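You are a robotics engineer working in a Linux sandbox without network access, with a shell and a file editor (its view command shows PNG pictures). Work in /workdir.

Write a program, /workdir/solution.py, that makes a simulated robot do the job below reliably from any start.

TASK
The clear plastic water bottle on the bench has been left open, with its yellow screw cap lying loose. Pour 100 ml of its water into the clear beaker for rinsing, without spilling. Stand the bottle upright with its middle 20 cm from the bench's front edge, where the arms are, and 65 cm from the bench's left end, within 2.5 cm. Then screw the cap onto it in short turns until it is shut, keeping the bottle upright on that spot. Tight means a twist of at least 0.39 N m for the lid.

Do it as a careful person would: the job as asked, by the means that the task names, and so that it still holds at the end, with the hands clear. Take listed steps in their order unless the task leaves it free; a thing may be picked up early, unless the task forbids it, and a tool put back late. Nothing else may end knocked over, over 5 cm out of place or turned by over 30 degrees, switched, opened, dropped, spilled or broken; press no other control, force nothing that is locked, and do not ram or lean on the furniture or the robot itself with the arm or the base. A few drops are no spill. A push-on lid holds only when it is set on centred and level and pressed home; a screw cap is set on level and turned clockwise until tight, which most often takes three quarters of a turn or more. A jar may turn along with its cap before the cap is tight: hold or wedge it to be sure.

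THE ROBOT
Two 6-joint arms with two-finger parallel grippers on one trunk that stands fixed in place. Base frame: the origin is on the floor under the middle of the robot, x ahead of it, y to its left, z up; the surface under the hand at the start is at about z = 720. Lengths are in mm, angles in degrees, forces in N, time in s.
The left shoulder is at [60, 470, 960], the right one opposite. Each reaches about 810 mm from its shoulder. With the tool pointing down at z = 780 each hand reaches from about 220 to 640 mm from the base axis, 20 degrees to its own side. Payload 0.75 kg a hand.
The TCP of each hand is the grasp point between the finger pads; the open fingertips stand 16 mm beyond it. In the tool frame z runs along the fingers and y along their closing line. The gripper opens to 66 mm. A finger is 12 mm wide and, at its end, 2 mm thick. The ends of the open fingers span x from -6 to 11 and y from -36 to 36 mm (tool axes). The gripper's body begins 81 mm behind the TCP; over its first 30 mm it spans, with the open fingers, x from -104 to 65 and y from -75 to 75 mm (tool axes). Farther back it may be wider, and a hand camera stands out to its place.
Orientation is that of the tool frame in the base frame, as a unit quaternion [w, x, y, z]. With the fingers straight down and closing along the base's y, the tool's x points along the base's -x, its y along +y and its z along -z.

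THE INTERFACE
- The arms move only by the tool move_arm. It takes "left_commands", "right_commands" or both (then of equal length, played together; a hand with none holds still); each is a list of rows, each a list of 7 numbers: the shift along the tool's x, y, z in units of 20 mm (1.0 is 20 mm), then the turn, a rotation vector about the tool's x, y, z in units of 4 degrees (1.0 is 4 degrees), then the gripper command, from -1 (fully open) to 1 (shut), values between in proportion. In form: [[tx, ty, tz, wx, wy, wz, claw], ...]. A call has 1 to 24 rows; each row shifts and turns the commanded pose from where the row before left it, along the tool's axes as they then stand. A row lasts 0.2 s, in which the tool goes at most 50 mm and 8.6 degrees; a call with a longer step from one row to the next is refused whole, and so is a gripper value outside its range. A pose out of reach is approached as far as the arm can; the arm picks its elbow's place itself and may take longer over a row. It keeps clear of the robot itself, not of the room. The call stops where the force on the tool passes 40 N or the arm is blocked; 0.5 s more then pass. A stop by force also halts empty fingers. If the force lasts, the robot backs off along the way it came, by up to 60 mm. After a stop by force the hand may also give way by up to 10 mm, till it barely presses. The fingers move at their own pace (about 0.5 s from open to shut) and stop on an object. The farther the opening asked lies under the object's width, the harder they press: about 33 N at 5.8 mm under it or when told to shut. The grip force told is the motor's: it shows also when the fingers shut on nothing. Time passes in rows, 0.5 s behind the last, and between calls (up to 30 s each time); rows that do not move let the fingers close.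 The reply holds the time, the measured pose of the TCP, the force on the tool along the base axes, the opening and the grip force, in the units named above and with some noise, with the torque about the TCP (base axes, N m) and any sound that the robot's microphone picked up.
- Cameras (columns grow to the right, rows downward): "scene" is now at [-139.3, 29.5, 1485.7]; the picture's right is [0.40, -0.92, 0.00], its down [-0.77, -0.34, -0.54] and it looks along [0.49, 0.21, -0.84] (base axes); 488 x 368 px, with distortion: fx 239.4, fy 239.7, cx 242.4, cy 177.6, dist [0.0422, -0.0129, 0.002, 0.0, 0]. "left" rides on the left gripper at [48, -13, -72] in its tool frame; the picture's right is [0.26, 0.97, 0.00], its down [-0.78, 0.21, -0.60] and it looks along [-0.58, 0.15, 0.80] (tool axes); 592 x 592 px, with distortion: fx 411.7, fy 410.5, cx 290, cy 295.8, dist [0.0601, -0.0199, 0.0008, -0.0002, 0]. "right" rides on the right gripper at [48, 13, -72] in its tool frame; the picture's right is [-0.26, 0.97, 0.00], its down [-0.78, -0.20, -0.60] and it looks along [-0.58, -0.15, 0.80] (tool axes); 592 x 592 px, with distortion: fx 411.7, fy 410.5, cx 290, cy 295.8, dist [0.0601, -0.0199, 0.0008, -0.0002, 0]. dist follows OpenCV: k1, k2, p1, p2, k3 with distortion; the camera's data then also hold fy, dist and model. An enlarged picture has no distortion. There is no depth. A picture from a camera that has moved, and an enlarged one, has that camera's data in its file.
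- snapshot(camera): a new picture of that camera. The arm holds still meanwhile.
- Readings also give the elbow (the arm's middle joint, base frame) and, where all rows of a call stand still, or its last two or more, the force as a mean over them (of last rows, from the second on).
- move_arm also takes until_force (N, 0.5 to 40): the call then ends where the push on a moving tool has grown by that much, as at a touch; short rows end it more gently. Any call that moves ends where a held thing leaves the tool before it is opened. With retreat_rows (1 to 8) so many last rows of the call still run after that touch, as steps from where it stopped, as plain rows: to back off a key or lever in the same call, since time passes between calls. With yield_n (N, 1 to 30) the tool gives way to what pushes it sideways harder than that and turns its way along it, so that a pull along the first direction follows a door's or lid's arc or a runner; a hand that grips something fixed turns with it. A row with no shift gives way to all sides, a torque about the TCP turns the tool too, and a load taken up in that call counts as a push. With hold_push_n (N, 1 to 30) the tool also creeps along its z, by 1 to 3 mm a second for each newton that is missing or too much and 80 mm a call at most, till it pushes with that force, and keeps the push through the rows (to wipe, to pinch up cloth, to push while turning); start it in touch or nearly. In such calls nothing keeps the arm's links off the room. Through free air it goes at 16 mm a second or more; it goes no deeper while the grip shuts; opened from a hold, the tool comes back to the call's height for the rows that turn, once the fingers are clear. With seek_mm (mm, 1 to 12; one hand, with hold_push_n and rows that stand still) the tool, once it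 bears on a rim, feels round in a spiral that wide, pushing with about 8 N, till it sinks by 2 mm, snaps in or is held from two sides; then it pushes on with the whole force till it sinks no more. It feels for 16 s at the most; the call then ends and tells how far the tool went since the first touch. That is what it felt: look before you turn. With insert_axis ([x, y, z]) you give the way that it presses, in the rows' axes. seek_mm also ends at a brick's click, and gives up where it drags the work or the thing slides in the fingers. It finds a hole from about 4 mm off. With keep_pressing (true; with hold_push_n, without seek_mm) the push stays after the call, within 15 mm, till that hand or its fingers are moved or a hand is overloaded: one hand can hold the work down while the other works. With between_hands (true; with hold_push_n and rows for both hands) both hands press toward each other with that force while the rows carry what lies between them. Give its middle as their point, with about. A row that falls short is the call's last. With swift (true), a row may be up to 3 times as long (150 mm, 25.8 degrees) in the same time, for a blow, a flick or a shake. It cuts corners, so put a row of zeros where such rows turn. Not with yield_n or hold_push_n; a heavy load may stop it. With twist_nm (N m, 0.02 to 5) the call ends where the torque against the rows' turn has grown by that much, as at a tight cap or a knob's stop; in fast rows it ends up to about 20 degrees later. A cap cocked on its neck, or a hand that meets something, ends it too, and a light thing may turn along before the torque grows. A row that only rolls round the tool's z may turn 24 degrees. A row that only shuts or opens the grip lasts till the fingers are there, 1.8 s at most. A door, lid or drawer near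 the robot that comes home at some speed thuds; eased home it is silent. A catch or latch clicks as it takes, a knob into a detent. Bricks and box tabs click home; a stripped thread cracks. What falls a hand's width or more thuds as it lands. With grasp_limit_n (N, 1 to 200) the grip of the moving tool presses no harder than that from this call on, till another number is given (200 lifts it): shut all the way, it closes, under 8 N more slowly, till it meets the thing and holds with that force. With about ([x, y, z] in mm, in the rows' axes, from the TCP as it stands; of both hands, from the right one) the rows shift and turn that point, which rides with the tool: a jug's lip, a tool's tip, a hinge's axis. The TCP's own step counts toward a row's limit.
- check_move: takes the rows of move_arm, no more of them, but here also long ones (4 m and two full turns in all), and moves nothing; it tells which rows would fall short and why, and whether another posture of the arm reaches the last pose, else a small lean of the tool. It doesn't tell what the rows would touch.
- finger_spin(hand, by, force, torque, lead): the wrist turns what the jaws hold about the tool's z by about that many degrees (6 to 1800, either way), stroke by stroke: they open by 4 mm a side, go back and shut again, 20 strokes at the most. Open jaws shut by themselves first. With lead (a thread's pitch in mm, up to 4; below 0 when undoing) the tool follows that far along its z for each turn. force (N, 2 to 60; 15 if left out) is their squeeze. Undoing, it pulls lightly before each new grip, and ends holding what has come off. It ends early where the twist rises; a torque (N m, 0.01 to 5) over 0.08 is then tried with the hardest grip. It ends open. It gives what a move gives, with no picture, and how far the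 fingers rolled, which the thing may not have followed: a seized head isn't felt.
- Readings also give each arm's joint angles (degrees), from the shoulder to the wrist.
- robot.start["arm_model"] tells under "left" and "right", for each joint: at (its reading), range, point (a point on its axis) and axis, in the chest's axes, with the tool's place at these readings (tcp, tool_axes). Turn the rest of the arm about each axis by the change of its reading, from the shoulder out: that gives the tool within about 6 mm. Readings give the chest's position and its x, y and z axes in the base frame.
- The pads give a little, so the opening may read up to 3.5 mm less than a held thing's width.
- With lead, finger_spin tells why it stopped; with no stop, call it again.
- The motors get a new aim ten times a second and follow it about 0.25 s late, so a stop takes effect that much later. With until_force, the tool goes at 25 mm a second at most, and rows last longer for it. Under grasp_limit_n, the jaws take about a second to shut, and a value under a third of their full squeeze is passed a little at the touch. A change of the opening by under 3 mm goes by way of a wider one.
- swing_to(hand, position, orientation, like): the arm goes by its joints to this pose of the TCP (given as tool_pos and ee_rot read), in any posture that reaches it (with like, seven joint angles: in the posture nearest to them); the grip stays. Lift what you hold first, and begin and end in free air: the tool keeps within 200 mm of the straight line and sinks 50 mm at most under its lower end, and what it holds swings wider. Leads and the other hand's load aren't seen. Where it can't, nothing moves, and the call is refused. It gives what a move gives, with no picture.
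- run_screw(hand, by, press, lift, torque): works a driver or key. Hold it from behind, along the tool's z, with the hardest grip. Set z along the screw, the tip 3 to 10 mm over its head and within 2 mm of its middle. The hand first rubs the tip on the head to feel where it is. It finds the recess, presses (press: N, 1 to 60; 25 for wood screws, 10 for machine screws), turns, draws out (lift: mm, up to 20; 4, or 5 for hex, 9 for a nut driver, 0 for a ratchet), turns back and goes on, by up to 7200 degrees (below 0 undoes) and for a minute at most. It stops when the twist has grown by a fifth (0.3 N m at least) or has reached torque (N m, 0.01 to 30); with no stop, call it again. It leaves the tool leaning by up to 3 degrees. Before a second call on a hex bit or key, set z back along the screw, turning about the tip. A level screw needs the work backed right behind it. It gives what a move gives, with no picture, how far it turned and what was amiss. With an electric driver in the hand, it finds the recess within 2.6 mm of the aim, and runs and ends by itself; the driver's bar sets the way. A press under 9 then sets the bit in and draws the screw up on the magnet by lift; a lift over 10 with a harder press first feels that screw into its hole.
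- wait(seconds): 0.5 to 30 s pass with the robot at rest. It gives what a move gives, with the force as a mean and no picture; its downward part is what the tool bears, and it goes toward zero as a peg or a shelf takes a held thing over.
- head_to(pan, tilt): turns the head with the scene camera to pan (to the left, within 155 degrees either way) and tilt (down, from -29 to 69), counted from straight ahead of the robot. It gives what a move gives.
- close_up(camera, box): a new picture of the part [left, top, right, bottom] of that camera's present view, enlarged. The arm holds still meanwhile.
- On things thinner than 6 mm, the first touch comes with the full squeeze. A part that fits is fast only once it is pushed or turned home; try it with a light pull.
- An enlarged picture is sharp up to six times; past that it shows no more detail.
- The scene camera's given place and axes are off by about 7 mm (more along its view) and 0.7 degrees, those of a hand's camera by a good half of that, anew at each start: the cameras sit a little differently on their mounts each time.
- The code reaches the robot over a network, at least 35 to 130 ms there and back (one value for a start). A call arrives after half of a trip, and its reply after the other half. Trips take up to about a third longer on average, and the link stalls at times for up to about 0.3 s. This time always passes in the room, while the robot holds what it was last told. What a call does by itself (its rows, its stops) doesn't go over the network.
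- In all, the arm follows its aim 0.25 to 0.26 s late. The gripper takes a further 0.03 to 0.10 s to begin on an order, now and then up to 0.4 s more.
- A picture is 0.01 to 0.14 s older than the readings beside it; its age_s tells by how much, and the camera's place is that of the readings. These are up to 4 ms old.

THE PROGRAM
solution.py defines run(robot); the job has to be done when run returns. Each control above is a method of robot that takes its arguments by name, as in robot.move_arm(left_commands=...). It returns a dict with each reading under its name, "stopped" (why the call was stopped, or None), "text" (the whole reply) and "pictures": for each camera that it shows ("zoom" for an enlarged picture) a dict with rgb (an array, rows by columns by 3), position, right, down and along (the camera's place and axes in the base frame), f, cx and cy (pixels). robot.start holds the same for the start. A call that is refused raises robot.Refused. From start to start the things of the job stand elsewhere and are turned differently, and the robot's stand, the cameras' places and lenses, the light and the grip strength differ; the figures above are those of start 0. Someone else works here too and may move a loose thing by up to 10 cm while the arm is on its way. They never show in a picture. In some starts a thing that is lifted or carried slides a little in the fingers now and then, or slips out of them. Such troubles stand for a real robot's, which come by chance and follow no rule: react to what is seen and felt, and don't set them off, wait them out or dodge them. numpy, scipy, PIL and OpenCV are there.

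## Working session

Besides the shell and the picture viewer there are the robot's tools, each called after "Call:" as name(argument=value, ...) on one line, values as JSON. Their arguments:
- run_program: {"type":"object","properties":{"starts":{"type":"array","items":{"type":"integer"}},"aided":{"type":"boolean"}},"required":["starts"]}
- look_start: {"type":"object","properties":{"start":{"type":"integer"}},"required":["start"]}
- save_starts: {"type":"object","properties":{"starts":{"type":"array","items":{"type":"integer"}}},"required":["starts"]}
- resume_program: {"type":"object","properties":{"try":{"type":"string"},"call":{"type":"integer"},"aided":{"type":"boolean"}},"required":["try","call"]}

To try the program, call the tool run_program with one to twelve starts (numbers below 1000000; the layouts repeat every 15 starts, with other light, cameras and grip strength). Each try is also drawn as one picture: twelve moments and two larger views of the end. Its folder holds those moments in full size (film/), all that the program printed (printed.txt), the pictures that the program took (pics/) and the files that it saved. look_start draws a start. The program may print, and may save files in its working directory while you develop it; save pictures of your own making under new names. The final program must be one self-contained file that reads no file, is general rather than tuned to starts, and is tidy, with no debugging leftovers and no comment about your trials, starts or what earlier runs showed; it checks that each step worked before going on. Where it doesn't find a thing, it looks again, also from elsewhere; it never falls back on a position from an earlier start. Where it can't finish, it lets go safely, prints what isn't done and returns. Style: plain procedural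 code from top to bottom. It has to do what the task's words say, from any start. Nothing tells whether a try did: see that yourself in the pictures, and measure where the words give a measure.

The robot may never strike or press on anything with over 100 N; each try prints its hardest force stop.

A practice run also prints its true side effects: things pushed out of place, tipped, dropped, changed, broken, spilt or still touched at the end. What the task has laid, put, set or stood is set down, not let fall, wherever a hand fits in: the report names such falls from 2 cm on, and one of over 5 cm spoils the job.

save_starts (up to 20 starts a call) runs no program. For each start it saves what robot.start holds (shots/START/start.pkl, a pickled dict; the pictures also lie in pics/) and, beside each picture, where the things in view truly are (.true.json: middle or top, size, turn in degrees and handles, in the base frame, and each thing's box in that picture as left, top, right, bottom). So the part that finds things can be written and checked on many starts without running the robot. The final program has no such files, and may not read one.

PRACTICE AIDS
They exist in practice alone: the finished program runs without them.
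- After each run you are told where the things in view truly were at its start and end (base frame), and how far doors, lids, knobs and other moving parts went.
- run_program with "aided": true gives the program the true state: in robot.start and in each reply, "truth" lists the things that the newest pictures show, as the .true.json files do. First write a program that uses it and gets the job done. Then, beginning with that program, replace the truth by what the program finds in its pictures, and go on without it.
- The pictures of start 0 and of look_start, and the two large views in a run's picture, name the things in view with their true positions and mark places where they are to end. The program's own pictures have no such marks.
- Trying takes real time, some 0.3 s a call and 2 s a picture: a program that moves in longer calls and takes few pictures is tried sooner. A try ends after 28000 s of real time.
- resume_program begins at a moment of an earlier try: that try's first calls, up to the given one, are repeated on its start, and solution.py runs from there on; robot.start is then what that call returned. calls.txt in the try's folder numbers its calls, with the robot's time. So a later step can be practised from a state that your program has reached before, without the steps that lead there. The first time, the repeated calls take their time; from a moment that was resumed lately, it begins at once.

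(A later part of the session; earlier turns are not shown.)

```bash
cd /workdir && ls && wc -l parts/*.py hooks.py devlib.py
```

```text
__pycache__
ba.py
dev.py
devlib.py
exp.py
hooks.py
lib0.py
map.pkl
map.py
mk.sh
mont.py
old
parts
pics
runs
shots
solution.py
start0
t1.py
t10.py
t11.py
t12.py
t2.py
t20.py
t21.py
t22.py
t23.py
t24.py
t25.py
t26.py
t27.py
t28.py
t3.py
t4.py
t5.py
t6.py
t7.py
  253 parts/p1_arm.py
  110 parts/p2_cam.py
  163 parts/p3_find.py
   79 parts/p4_plan.py
   77 parts/p5_survey.py
  314 parts/p6_job.py
   32 hooks.py
   34 devlib.py
 1062 total
```

```bash
cd /workdir && cat parts/p1_arm.py parts/p2_cam.py
```

```text
"""Pour 100 ml from the bottle into the beaker, stand the bottle on its spot and screw its cap on."""
import cv2
import numpy as np
from scipy.optimize import least_squares
from scipy.spatial.transform import Rotation

X, Y, Z = np.eye(3)

# The robot (mm, degrees).
SIDE = {'left': 1.0, 'right': -1.0}
SHOULDER = np.array([60.0, 470.0, 960.0])
UPPER_ARM = np.array([59.55, 0.0, 300.0])
FOREARM, WRIST_TO_TCP = 300.0, 199.8
JOINT_LOW = np.array([-165, -95, 12, -165, -96, -165])
JOINT_HIGH = np.array([165, 62, 168, 165, 117, 165])
TOOL_AXES = np.array([[0.0, 0, 1], [0, 1, 0], [-1, 0, 0]])
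STICKING = np.array([0.1, 0.4, 0.2, 0.1, 0.1, 0.1])
PLATFORM_FRONT, PLATFORM_TOP = 185.0, 835.0
LEFT_CAMERA = np.array([48.0, -13.0, -72.0])
OPEN, AJAR, SHUT = -1.0, -0.5, 1.0

# The things (mm). Heights count from the bench.
BENCH_Z = 720.0
BOTTLE_RADIUS, BOTTLE_HEIGHT, RING_RADIUS, RING_HEIGHT = 32.0, 213.0, 14.5, 199.5
LABEL_BOTTOM, LABEL_LINE = 63.6, 111.3
BEAKER_RADIUS, BEAKER_HEIGHT, BEAKER_FOOT_RADIUS = 34.5, 94.3, 24.0
BEAKER_BORE, BEAKER_FLOOR, MENISCUS = 32.6, 2.3, 1.1
CAP_RADIUS, CAP_HEIGHT = 16.0, 13.0
# How each thing looks from above: at each height, circles (radius, weight) that are or are not yellow or dark.
PATTERNS = {
    'bottle': [(RING_HEIGHT, [(RING_RADIUS, 1.0), (3, -0.5), (23, -1.0)])],
    'cap': [(CAP_HEIGHT / 2, [(5, 0.3), (CAP_RADIUS - 2, 0.7), (CAP_RADIUS + 5, -0.3), (CAP_RADIUS + 14, -0.7)])],
    'beaker': [(BEAKER_HEIGHT, [(BEAKER_RADIUS, 0.6), (BEAKER_RADIUS - 5, -0.3), (BEAKER_RADIUS + 5, -0.3)]),
               (1.5, [(BEAKER_FOOT_RADIUS, 0.5), (BEAKER_FOOT_RADIUS - 8, -0.25), (BEAKER_FOOT_RADIUS + 6, -0.25)])],
    'beaker rim': [(BEAKER_HEIGHT, [(BEAKER_RADIUS, 1.0), (BEAKER_RADIUS - 3, -0.5), (BEAKER_RADIUS + 3, -0.5)])],
    'beaker foot': [(1.5, [(BEAKER_FOOT_RADIUS + off, weight) for off, weight in ((-2.8, -0.5), (-1.3, 0.5), (1.3, 0.5), (2.8, -0.5))])],
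    'shut bottle': [(BOTTLE_HEIGHT, [(5, 0.3), (CAP_RADIUS - 3, 0.7), (CAP_RADIUS + 14, -1.0)])]}
SURE = {'bottle': 0.45, 'cap': 0.75, 'beaker': 0.35, 'shut bottle': 0.6}
WIDTHS = {'left': (27.0, 34.0), 'right': (54.0, 63.5)}

# The job.
WANTED_ML = 100.0
FROM_FRONT, FROM_LEFT_END, SPOT_RADIUS = 200.0, 650.0, 25.0
TIGHT_NM, WRIST_FRICTION_NM = 0.39, 0.12

# What is known at present: the last readings, the commanded poses and the calibration.
state = {}


class Trouble(Exception):
    """A step did not work."""


def check(condition, complaint):
    if not condition:
        raise Trouble(complaint)


# ---------------------------------------------------------------- geometry

def rot(vector):
    """Rotation matrix of a rotation vector in degrees."""
    return cv2.Rodrigues(np.radians(np.asarray(vector, float)))[0]


def rotvec(matrix):
    return Rotation.from_matrix(matrix).as_rotvec(degrees=True)


def unit(v):
    return v / np.linalg.norm(v, axis=-1, keepdims=True)


def heading(yaw):
    return rot(Z * yaw) @ X


def distance(a, b):
    return float(np.linalg.norm(np.subtract(a, b)))


def bearing(v):
    return np.degrees(np.arctan2(v[1], v[0]))


def at(xy, z):
    return np.array([xy[0], xy[1], z], float)


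def pointing(yaw, pitch, roll=0.0):
    """Tool orientation with the fingers toward yaw and pitch degrees under the horizon."""
    return rot(Z * yaw) @ rot(Y * pitch) @ rot(X * roll) @ TOOL_AXES


def shoulder(hand):
    return SHOULDER * [1, SIDE[hand], 1]


def forward(hand, q):
    """Tool pose at the six joint angles q."""
    s = SIDE[hand]
    R = rot(-s * q[0] * Z) @ rot(q[1] * Y)
    p = shoulder(hand) + R @ UPPER_ARM
    R = R @ rot((q[2] - 90) * Y)
    p = p + FOREARM * R[:, 0]
    R = R @ rot(-s * q[3] * X) @ rot(q[4] * Y) @ rot(-s * q[5] * X)
    return p + WRIST_TO_TCP * R[:, 0], R @ TOOL_AXES


def inverse(hand, p, R, near):
    """Joint angles for a tool pose, in the posture nearest to near; out of reach, the arm is stretched."""
    s = SIDE[hand]
    w = p - WRIST_TO_TCP * R[:, 2] - shoulder(hand)
    upper, d = np.linalg.norm(UPPER_ARM), np.linalg.norm(w)
    lift = np.arccos(np.clip((upper ** 2 + d ** 2 - FOREARM ** 2) / (2 * upper * d), -1, 1))
    bend = np.arccos(np.clip((upper ** 2 + FOREARM ** 2 - d ** 2) / (2 * upper * FOREARM), -1, 1))
    rise = np.degrees(np.arcsin(w[2] / d) + lift)
    drop = 180 - rise - np.degrees(bend)
    q2 = bearing(UPPER_ARM[[0, 2]]) - rise
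    W = (rot(Z * bearing(w)) @ rot(Y * drop)).T @ R @ TOOL_AXES.T
    a, b, c = bearing([-W[2, 0], W[1, 0]]), np.degrees(np.arccos(np.clip(W[0, 0], -1, 1))), bearing([W[0, 2], W[0, 1]])
    both = np.array([[-s * bearing(w), q2, 90 + drop - q2, -s * (a + k), b * (1 - k / 90), -s * (c + k)] for k in (0, 180)])
    both = (both + 180) % 360 - 180
    return both[np.argmin(np.abs(both - near).sum(axis=1))]


def joint_margin(q):
    return min((q - JOINT_LOW).min(), (JOINT_HIGH - q).min())


# ---------------------------------------------------------------- moving the arms

def call(control, **arguments):
    state['reading'] = getattr(state['robot'], control)(**arguments)
    return state['reading']


def joints(hand):
    return np.delete(np.array(state['reading'][hand + '_joint angles'], float), 2)


def opening(hand):
    return state['reading'][hand + '_gripper_width']


def read_pose(hand):
    w, x, y, z = state['reading'][hand + '_ee_rot']
    return np.array(state['reading'][hand + '_tool_pos'], float), Rotation.from_quat([x, y, z, w]).as_matrix()


def corrected(hand, q, errors, p, R):
    """Where a frame that rides on the tool truly is, when it reads (p, R) at the joint readings q.

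    errors holds the zero errors of the six joints, then the tilt and the shift of the arm's foot.
    """
    p0, R0 = forward(hand, q)
    p1, R1 = forward(hand, q + errors[:6])
    tilt = rot(errors[6:9])
    return shoulder(hand) + errors[9:] + tilt @ (p1 + R1 @ R0.T @ (p - p0) - shoulder(hand)), tilt @ R1 @ R0.T @ R


def tool(hand):
    """The true pose of the tool."""
    return corrected(hand, joints(hand), state['errors'][hand], *read_pose(hand))


def motor_angles(hand, p, R, near=None):
    """The joint readings at which the tool truly is at (p, R)."""
    errors = state['errors'][hand]
    back = rot(errors[6:9]).T
    p = shoulder(hand) + back @ (p - shoulder(hand) - errors[9:])
    return inverse(hand, p, back @ R, joints(hand) if near is None else near) - errors[:6]


def rows_between(hand, start, end, step, turn):
    (p0, R0), (p1, R1) = start, end
    spin = rotvec(R0.T @ R1)
    n = int(np.ceil(max(np.linalg.norm(p1 - p0) / step, np.linalg.norm(spin) / turn, 1e-6)))
    return [[*((R0 @ rot(spin * i / n)).T @ (p1 - p0) / (20 * n)), *(spin / (4 * n)), state['grip'][hand]] for i in range(n)]


def drive(hand, postures, step=30.0, turn=6.0, rest=0, **options):
    """Lead the command in straight lines through the poses of these joint readings; False if the arm stopped."""
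    poses = [state['command'][hand]] + [forward(hand, q) for q in postures]
    rows = [row for a, b in zip(poses, poses[1:]) for row in rows_between(hand, a, b, step, turn)]
    rows = np.array(rows + [[0] * 6 + [state['grip'][hand]]] * rest, float)
    for part in np.array_split(rows, -(-len(rows) // 24)):
        if call('move_arm', **{hand + '_commands': part.tolist()}, **options)['stopped']:
            state['command'][hand] = read_pose(hand)
            return False
    state['command'][hand] = poses[-1]
    return True


def commanded(hand):
    """The joint readings of the commanded pose."""
    return inverse(hand, *state['command'][hand], joints(hand))


def move(hand, p, R, **options):
    """Go straight to (p, R) through free air."""
    check(drive(hand, [motor_angles(hand, p, R)], **options), f'the {hand} arm was stopped on its way')


def nudge(hand, shift, **options):
    """Shift the command, so that the joints' present lag is kept."""
    p, R = state['command'][hand]
    return drive(hand, [inverse(hand, p + shift, R, joints(hand))], **options)


def settle(hand, p, R, within=1.0, tries=12, weights=(1, 1, 1)):
    """Work against the joints' friction till the tool is at (p, R); gives what is still missing."""
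    goal, before, gain = motor_angles(hand, p, R), np.full(6, np.inf), np.full(6, 0.8)
    for _ in range(tries):
        here, axes = tool(hand)
        if np.linalg.norm((p - here) * weights) < within and np.linalg.norm(rotvec(R @ axes.T)) < 0.6 + 0.2 * within:
            break
        now = inverse(hand, *read_pose(hand), goal)
        gain = np.where(np.abs(now - before) < 0.3 * np.abs(goal - now), np.minimum(gain * 1.6, 4), 0.8)
        extra = np.clip((gain - 0.8) * (goal - now), -STICKING, STICKING)
        before = now
        if not drive(hand, [commanded(hand) + 0.8 * (goal - now) + extra]):
            break
    return p - tool(hand)[0]


def glide(hand, p, R, step=6.0, within=1.0, weights=(1, 1, 1)):
    """Go to (p, R) in short steps that keep to the straight line."""
    start = tool(hand)[0]
    parts = int(np.ceil(np.linalg.norm(p - start) / step))
    for point in np.linspace(start, p, parts + 1)[1:-1]:
        settle(hand, point, R, 2 * within, 3, weights)
    return settle(hand, p, R, within, 12, weights)


def swing(hand, q):
    """Go by the joints to the posture q, in free air."""
    p, R = forward(hand, q)
    call('swing_to', hand=hand, position=p.tolist(), orientation=np.roll(Rotation.from_matrix(R).as_quat(), 1).tolist(),
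         like=np.insert(q, 2, 0.0).tolist())
    state['command'][hand] = (p, R)


def set_grip(hand, value):
    state['grip'][hand] = value
    drive(hand, [], rest=3)


def holds(hand):
    """Whether the left hand is shut on the cap, or the right hand on the bottle."""
    return state['grip'][hand] == SHUT and WIDTHS[hand][0] < opening(hand) < WIDTHS[hand][1]


# ---------------------------------------------------------------- cameras

def view_of(camera, picture):
    """A picture with its lens and the pose that the camera has by the calibration."""
    view = dict(camera=camera, rgb=np.ascontiguousarray(picture['rgb']), dist=np.array(picture.get('dist', np.zeros(5)), float),
                K=np.array([[picture['f'], 0, picture['cx']], [0, picture.get('fy', picture['f']), picture['cy']], [0, 0, 1]]),
                read=(np.array(picture['position'], float),
                      Rotation.from_matrix(np.array([picture[k] for k in ('right', 'down', 'along')]).T).as_matrix()),
                q=joints(camera) if camera in SIDE else None)
    view['p'], view['R'] = camera_pose(view, state['errors'].get(camera), state['mounts'][camera])
    return view


def camera_pose(view, errors, mount):
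    p, R = view['read']
    p, R = p + R @ mount[3:], R @ rot(mount[:3])
    return (p, R) if view['q'] is None else corrected(view['camera'], view['q'], errors, p, R)


def snapshot(camera):
    return view_of(camera, state['robot'].snapshot(camera=camera)['pictures'][camera])


def look_at(camera, point, radius, wide):
    """An enlarged picture of what lies within radius of the point; wide is a picture from the camera's present place."""
    height, width = wide['rgb'].shape[:2]
    half = wide['K'][0, 0] * radius / ((np.asarray(point) - wide['p']) @ wide['R'][:, 2])
    half = np.clip(half, width / 12, width / 2) * np.array([1, height / width])
    centre = np.clip(project(wide, point), half, [width, height] - half)
    box = [int(round(v)) for v in (*(centre - half), *(centre + half))]
    return view_of(camera, state['robot'].close_up(camera=camera, box=box)['pictures']['zoom'])


def project(view, points):
    """Pixels of points (any shape by 3) in the base frame."""
    local = (np.asarray(points, float) - view['p']) @ view['R']
    depth = np.maximum(local[..., 2], 1e-3)
    x, y = np.clip(local[..., 0] / depth, -1.6, 1.6), np.clip(local[..., 1] / depth, -1.6, 1.6)
    k1, k2, p1, p2 = view['dist'][:4]
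    r2 = x * x + y * y
    radial = 1 + k1 * r2 + k2 * r2 * r2
    u, v = x * radial + 2 * p1 * x * y + p2 * (r2 + 2 * x * x), y * radial + p1 * (r2 + 2 * y * y) + 2 * p2 * x * y
    return np.stack([u, v], axis=-1) * np.diag(view['K'])[:2] + view['K'][:2, 2]


def sight_lines(view, pixels):
    """Directions of pixels in the camera's own axes."""
    flat = cv2.undistortPoints(np.array(pixels, float).reshape(-1, 1, 2), view['K'], view['dist'])[:, 0]
    return np.c_[flat, np.ones(len(flat))]


# ---------------------------------------------------------------- calibration

def landmarks(view):
    """SIFT features, leaving out the black parts of the robot."""
    grey = cv2.cvtColor(view['rgb'], cv2.COLOR_RGB2GRAY)
    black = cv2.morphologyEx((grey < 0.4 * np.percentile(grey, 80)).astype(np.uint8), cv2.MORPH_OPEN, np.ones((21, 21)))
    sift = cv2.SIFT_create(nfeatures=1200, contrastThreshold=0.012, enable_precise_upscale=True)
    points, traits = sift.detectAndCompute(grey, 1 - cv2.dilate(black, np.ones((9, 9))))
    return sight_lines(view, [k.pt for k in points]), np.sqrt(traits / traits.sum(axis=1, keepdims=True))


def matched_lines(views):
    """For all pairs of views, the sight lines that meet: first view, second view, first line, second line."""
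    found = [landmarks(view) for view in views]
    pairs = []
    for i, (lines_i, traits_i) in enumerate(found):
        for j, (lines_j, traits_j) in enumerate(found[:i]):
            if np.linalg.norm(views[i]['p'] - views[j]['p']) < 20:
                continue
            likeness = traits_i @ traits_j.T
            second, first = np.sqrt(np.abs(1 - np.partition(likeness, -2, axis=1)[:, -2:])).T
            clear = first < 0.75 * second
            a, b = lines_i[clear], lines_j[likeness.argmax(axis=1)[clear]]
            moved = np.linalg.norm(a - b, axis=1) > 0.01
            a, b = a[moved], b[moved]
            agree = cv2.findEssentialMat(a[:, :2], b[:, :2], np.eye(3), cv2.RANSAC, 0.999, 0.0025)[1] if len(a) >= 12 else None
            if agree is not None and agree.sum() >= 12:
                pairs += [(i, j, u, v) for u, v, ok in zip(a, b, agree.ravel()) if ok]
    return [np.array(column) for column in zip(*pairs)]


def fit_calibration(views):
    """Find the joints' zero errors and the cameras' mounts with which the sight lines meet."""
    first, second, lines_a, lines_b = matched_lines(views)
    arm, mount = [1.0, 0.4, 0.4, 4, 2, 3, 0.3, 0.3, 0.1, 4, 4, 3], [0.3] * 3 + [4.0] * 3
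    spread = np.array(arm + arm + mount + mount + [0.6] * 3 + [6.0] * 3)

    def unpack(x):
        x = x * spread
        return dict(zip(SIDE, x[:24].reshape(2, 12))), dict(zip((*SIDE, 'scene'), x[24:].reshape(3, 6)))

    def misses(x):
        errors, mounts = unpack(x)
        poses = [camera_pose(view, errors.get(view['camera']), mounts[view['camera']]) for view in views]
        p, R = np.array([pose[0] for pose in poses]), np.array([pose[1] for pose in poses])
        a, b = np.einsum('nij,nj->ni', R[first], lines_a), np.einsum('nij,nj->ni', R[second], lines_b)
        across_a, across_b = np.cross(p[first] - p[second], a), np.cross(p[first] - p[second], b)
        return 600 * (across_a * b).sum(axis=1) / np.sqrt((across_a ** 2 + across_b ** 2).sum(axis=1))

    x = np.zeros(len(spread))
    for scale in (30, 10, 3, 1.5, 0.8, 0.6, 0.6, 0.6):
        weight = 0.5 * scale / (scale ** 2 + misses(x) ** 2)
        x = least_squares(lambda x: np.r_[misses(x) * weight, x], x, max_nfev=3).x
    state['errors'], state['mounts'] = unpack(x)
    for view in views:
        view['p'], view['R'] = camera_pose(view, state['errors'].get(view['camera']), state['mounts'][view['camera']])
    check(len(first) > 500 and np.median(np.abs(misses(x))) < 1, 'the cameras could not be calibrated')
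```

```bash
cd /workdir && cat parts/p3_find.py parts/p4_plan.py
```

```text
# ---------------------------------------------------------------- finding things

def balanced(view):
    """The picture with its colour cast and exposure taken out: what is plain grey and well lit is about 1."""
    if 'balanced' not in view:
        rgb = view['rgb'].astype(np.float32)
        grey = rgb.mean(axis=2)
        plain = (np.ptp(rgb, axis=2) < 0.25 * grey) & (grey > 45) & (grey < 240)
        white = np.percentile(rgb[plain], 70, axis=0) if plain.mean() > 0.03 else np.full(3, 160.0)
        view['balanced'] = rgb / white.astype(np.float32)
    return view['balanced']


def yellowness(view):
    red, green, blue = cv2.split(cv2.GaussianBlur(balanced(view), (0, 0), 0.6))
    return np.clip((np.minimum(red, 1.3 * green) - blue - 2 * np.maximum(green - red, 0)) / (red + 0.2), 0, 1)


def greenness(view):
    red, green, blue = cv2.split(cv2.GaussianBlur(balanced(view), (0, 0), 0.8))
    return np.clip((green - np.maximum(red, blue)) / (green + 0.05) / 0.2, 0, 1)


def dark_lines(view, width):
    """How much darker than their surroundings the features are that are less than width pixels wide."""
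    grey = cv2.GaussianBlur(balanced(view).mean(axis=2), (0, 0), 0.6)
    size = 2 * int(width / 2) + 3
    around = cv2.morphologyEx(grey, cv2.MORPH_CLOSE, cv2.getStructuringElement(cv2.MORPH_ELLIPSE, (size, size)))
    return 1 - grey / np.maximum(around, 0.25) - np.maximum(0.25 - around, 0) * 4


def sample(view, image, points, outside=0.0):
    """The image's values at a grid of points (rows by columns by 3)."""
    return cv2.remap(image, project(view, points).astype(np.float32), None, cv2.INTER_LINEAR, borderValue=(outside,) * 3)


def level_grid(centre, half, step, z):
    """Points of a level square; x grows along the rows and y along the columns."""
    ticks = np.arange(-round(half / step), round(half / step) + 1) * step
    return np.stack(np.broadcast_arrays(centre[0] + ticks[:, None], centre[1] + ticks[None, :], z), axis=-1)


def circle_kernel(radius, step):
    ticks = np.arange(-int(radius / step) - 3, int(radius / step) + 4)
    kernel = np.exp(-0.5 * (np.hypot(ticks[:, None], ticks[None, :]) - radius / step) ** 2)
    return kernel / kernel.sum()


def pattern_scores(view, thing, centre, half, step, lift=0.0):
    """How well the circles of a thing fit the picture, for each place of a level square."""
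    if 'beaker' in thing:
        image = np.clip(dark_lines(view, 6 * view['K'][0, 0] / distance(at(centre, BENCH_Z + 50), view['p'])) / 0.3, 0, 1)
    else:
        image = np.clip((yellowness(view) - 0.08) / 0.25, 0, 1)
    border = round(45 / step)
    scores = 0
    for height, circles in PATTERNS[thing]:
        top = sample(view, image, level_grid(centre, (round(half / step) + border) * step, step, BENCH_Z + height + lift))
        for radius, weight in circles:
            scores = scores + weight * cv2.filter2D(top, -1, circle_kernel(radius, step))[border:-border, border:-border]
    return scores


def locate(views, thing, centre, half, step, lift=0.0):
    """The place (x, y) where a thing fits the pictures best, and the score there."""
    scores = sum(np.maximum(pattern_scores(view, thing, centre, half, step, lift), 0) for view in views)
    best = np.unravel_index(np.argmax(scores), scores.shape)
    return level_grid(centre, half, step, 0)[best][:2], float(scores[best])


def edge_steps(view, origin, yaw, offsets, length):
    """How much of a line on the bench is a sharp step in brightness, for lines shifted from the origin toward yaw."""
    along = np.arange(-length / 2, length / 2, 2.0)
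    points = at(origin, BENCH_Z) + offsets[:, None, None] * heading(yaw) + along[None, :, None] * heading(yaw + 90)
    grey = np.log(sample(view, balanced(view).mean(axis=2), points, outside=np.nan) + 0.1)
    grey = cv2.blur(grey, (5, 1))
    near = np.abs(np.roll(grey, 3, axis=0) - np.roll(grey, -3, axis=0))
    far = np.abs(np.roll(grey, 8, axis=0) - np.roll(grey, -8, axis=0))
    steps = np.nan_to_num(np.clip((2 * near - far) / 0.2, 0, 1)).mean(axis=1)
    steps[:8] = steps[-8:] = 0
    return steps


def bench_edge(views, origin, yaw, reach, length):
    """The first long edge that all views agree on, from the origin toward yaw: its outward normal and distance."""
    offsets, yaws = np.arange(0.0, reach), yaw + np.arange(-6, 6.1, 0.25)
    steps = np.array([np.min([cv2.dilate(edge_steps(view, origin, a, offsets, length), np.ones((3, 1)))[:, 0]
                              for view in views], axis=0) for a in yaws])
    found = np.flatnonzero(steps.max(axis=0) > 0.45)
    if len(found) == 0:
        return None
    window = cv2.GaussianBlur(steps, (0, 0), 1.5)[:, found[0]:found[0] + 10]
    turn, offset = np.unravel_index(np.argmax(window), window.shape)
    normal = heading(yaws[turn])[:2]
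    return normal, normal @ origin + offsets[found[0] + offset]


def water_level(view, beaker):
    """The height of calm water in the beaker, from the edge of its bluish surface, and how clear that edge is."""
    red, _, blue = cv2.split(cv2.GaussianBlur(view['rgb'].astype(np.float32), (0, 0), 1.0))
    tint = np.log((blue + 5) / (red + 5))
    heights = np.arange(BEAKER_FLOOR, 70, 0.1)
    centres, outward = at(beaker, BENCH_Z) + heights[:, None, None] * Z, np.array([heading(a) for a in range(0, 360, 2)])
    inside, outside = (sample(view, tint, centres + radius * outward) for radius in (BEAKER_BORE - 0.6, BEAKER_BORE + 1.0))
    edge = cv2.GaussianBlur(np.clip((inside - outside) / 0.06, -1, 1).mean(axis=1)[:, None], (0, 0), 3)[:, 0]
    return heights[np.argmax(edge)], edge.max()


def bottle_scores(view, green, yellow, rings, ups):
    """How well the green edges of the label and the yellow ring fit the picture, for bottles with these rings and axes."""
    sides = unit(np.cross(ups, view['p'] - rings))
    fronts = np.cross(sides, ups)

    def arc(image, height, radius, half_angle):
        angles = np.radians(np.linspace(-half_angle, half_angle, 25))[:, None]
        points = (rings + (height - RING_HEIGHT) * ups)[:, None] + radius * (np.cos(angles) * fronts[:, None] + np.sin(angles) * sides[:, None])
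        return sample(view, image, points, outside=np.nan)

    line = arc(green, LABEL_LINE, BOTTLE_RADIUS, 55) - (arc(green, LABEL_LINE - 2.5, BOTTLE_RADIUS, 55) + arc(green, LABEL_LINE + 2.5, BOTTLE_RADIUS, 55)) / 2
    edge = arc(green, LABEL_BOTTOM + 0.7, BOTTLE_RADIUS, 55) - arc(green, LABEL_BOTTOM - 0.7, BOTTLE_RADIUS, 55)
    ring = arc(yellow, RING_HEIGHT, RING_RADIUS, 173) - arc(yellow, RING_HEIGHT, RING_RADIUS + 5, 173)
    return np.nan_to_num(line).mean(axis=1) + 0.5 * np.nan_to_num(edge).mean(axis=1) + np.nan_to_num(ring).mean(axis=1)


def fit_bottle(view, bottle, freedoms):
    """Fit a bottle (ring, up) to the picture; each freedom is the largest shift and turn about the origin that is tried."""
    green, yellow = greenness(view), np.clip((yellowness(view) - 0.05) / 0.15, 0, 1)
    ticks = np.stack(np.meshgrid(*[np.linspace(-1, 1, 17)] * len(freedoms)), axis=-1).reshape(-1, len(freedoms))
    for share, blur in ((1, 5), (0.25, 2), (0.08, 1)):
        changes = share * ticks @ freedoms
        turns = Rotation.from_rotvec(changes[:, 3:], degrees=True)
        rings, ups = turns.apply(bottle[0]) + changes[:, :3], turns.apply(bottle[1])
        scores = bottle_scores(view, cv2.GaussianBlur(green, (0, 0), blur), cv2.GaussianBlur(yellow, (0, 0), blur), rings, ups)
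        bottle = rings[np.argmax(scores)], ups[np.argmax(scores)]
    return bottle, scores.max()


def outline_gaps(view, centre, up, radius, pixels):
    """How far these pixels lie outside the picture of a cap."""
    side = unit(np.cross(up, X))
    circle = radius * np.array([rot(up * a) @ side for a in range(0, 360, 6)])
    corners = project(view, np.r_[centre + circle + up * CAP_HEIGHT / 2, centre + circle - up * CAP_HEIGHT / 2])
    directions = np.array([heading(a)[:2] for a in range(0, 360, 4)])
    return (pixels @ directions.T - (corners @ directions.T).max(axis=0)).max(axis=1)


def fit_cap(view, cap, freedoms):
    """Fit a cap (centre, up, radius) to the yellow outline; each freedom is a shift, a turn and a change of the radius."""
    def changed(x):
        change = x @ freedoms
        return cap[0] + change[:3], rot(change[3:6]) @ cap[1], cap[2] + change[6]

    mask = cv2.morphologyEx(((yellowness(view) > 0.3) & (balanced(view)[..., 0] > 0.22)).astype(np.uint8), cv2.MORPH_OPEN, np.ones((5, 5)))
    outlines = [line[:, 0].astype(float) for line in cv2.findContours(mask, cv2.RETR_EXTERNAL, cv2.CHAIN_APPROX_NONE)[0]
                if cv2.pointPolygonTest(line, project(view, cap[0]).tolist(), False) > 0]
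    check(outlines, 'the cap is not to be seen')
    x = np.zeros(len(freedoms))
    for scale in (8, 1):
        x = least_squares(lambda x: outline_gaps(view, *changed(x), outlines[0]), x, loss='cauchy', f_scale=scale, diff_step=1e-3).x
    check(np.mean(np.abs(outline_gaps(view, *changed(x), outlines[0])) < 2.5) > 0.5, 'the cap does not show clearly')
    return changed(x)


# ---------------------------------------------------------------- choosing poses

HAND_POINTS = np.array([(x, y, z) for x in np.linspace(-104, 65, 7) for y in np.linspace(-75, 75, 7) for z in (-81, -111)]
                       + [(x, y, -50) for x in (30, 65) for y in (-30, 0, 30)]
                       + [(x, y, z) for x in (-45, 0, 45) for y in (-45, 0, 45) for z in (-160, -200, -235)]
                       + [(2, s * (38 - z / 4), z) for s in (-1, 1) for z in (16, -10, -35, -60)], float)
# The right hand takes the bottle from the side, and the left hand the cap from above.
POSTURE = {'right': np.array([45.0, 30, 100, 0, -50, 0]), 'left': np.array([50.0, 30, 70, 0, 60, 0])}
GRIP_HEIGHT, STAND_OFF = 110.0, 75.0
HIGH_Z, CARRY_Z, POUR_Z = 1030.0, 945.0, 862.0
ASIDE, ASIDE_YAW = (430.0, -260.0), 40.0
CAP_PITCH, CAP_IN_HAND = 70.0, np.array([1.5, 0.0, 12.0])


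def clearance(p, R):
    """The least gap between a hand at (p, R) and the robot's platform or the beaker."""
    points = p + HAND_POINTS @ R.T
    platform = points[:, [0, 2]] - [PLATFORM_FRONT, PLATFORM_TOP]
    beaker = np.c_[np.linalg.norm(points[:, :2] - state['beaker'], axis=1) - BEAKER_RADIUS - 5, points[:, 2] - BENCH_Z - BEAKER_HEIGHT]
    return np.linalg.norm(np.maximum(np.r_[platform, beaker], 0), axis=1).min()


def fitness(hand, poses):
    """At least 0 where all poses are in reach and clear; 1 where there is ample room."""
    worst = 1.0
    for p, R in poses:
        q = motor_angles(hand, p, R, POSTURE[hand])
        worst = min(worst, joint_margin(q) / 15, (abs(q[4]) - 6) / 20, (clearance(p, R) - 8) / 30)
    return worst


def best_yaw(hand, poses_at, liked, reach):
    """The fitness and the yaw, within reach of the liked one, at which the poses suit the arm best."""
    options = [(fitness(hand, poses_at(liked + turn)), turn) for turn in range(-reach, reach + 1, 5)]
    fit, turn = max(options, key=lambda option: option[0] - abs(option[1]) / 300)
    return fit, liked + turn


def side_grip_poses(place, yaw, pitch):
    """Poses on the way to a bottle at this place: high before it, before it, round it, and lifting it."""
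    R, grip = pointing(yaw, pitch), at(place, BENCH_Z + GRIP_HEIGHT)
    before = grip - STAND_OFF * heading(yaw)
    return [(at(before, HIGH_Z), R), (before, R), (grip, R), (at(grip, CARRY_Z), R)]


def best_side_grip(place, pitch):
    return best_yaw('right', lambda yaw: side_grip_poses(place, yaw, pitch), 55, 65)


def held_pose(hand, point, R):
    """The pose, as near to R as may be, in which the thing in the hand is upright and its mark is at the point."""
    mark, up = state['held'][hand][:2]
    R = rot(np.degrees(np.cross(R @ up, Z))) @ R
    return point - R @ mark, R


def bottle_pose(place, lift, yaw):
    """The right hand's pose with the bottle upright, lift above this place."""
    return held_pose('right', at(place, BENCH_Z + RING_HEIGHT + lift), pointing(yaw, state['pitch']))


def cap_pose(centre, yaw):
    """The left hand's pose with the cap level and its middle at centre."""
    return held_pose('left', centre, pointing(yaw, CAP_PITCH))


def pour_pose(yaw, roll):
    """The right hand's pose with the bottle rolled to its left; once it lies level, its lip is over the beaker."""
    ring, up = state['held']['right']
    lip = pointing(yaw, state['pitch'], -92) @ (ring + (BOTTLE_HEIGHT - RING_HEIGHT + 8) * up)
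    return at(state['beaker'] - lip[:2], np.interp(roll, [0, 65], [CARRY_Z, POUR_Z])), pointing(yaw, state['pitch'], -roll)


def watch_pose(point, azimuth, away, elevation):
    """The left hand's pose with its camera so far away from the point, toward azimuth, and looking at it."""
    R = pointing(azimuth + 180, elevation + 30)
    return point + away * pointing(azimuth, -elevation)[:, 2] - R @ LEFT_CAMERA, R
```

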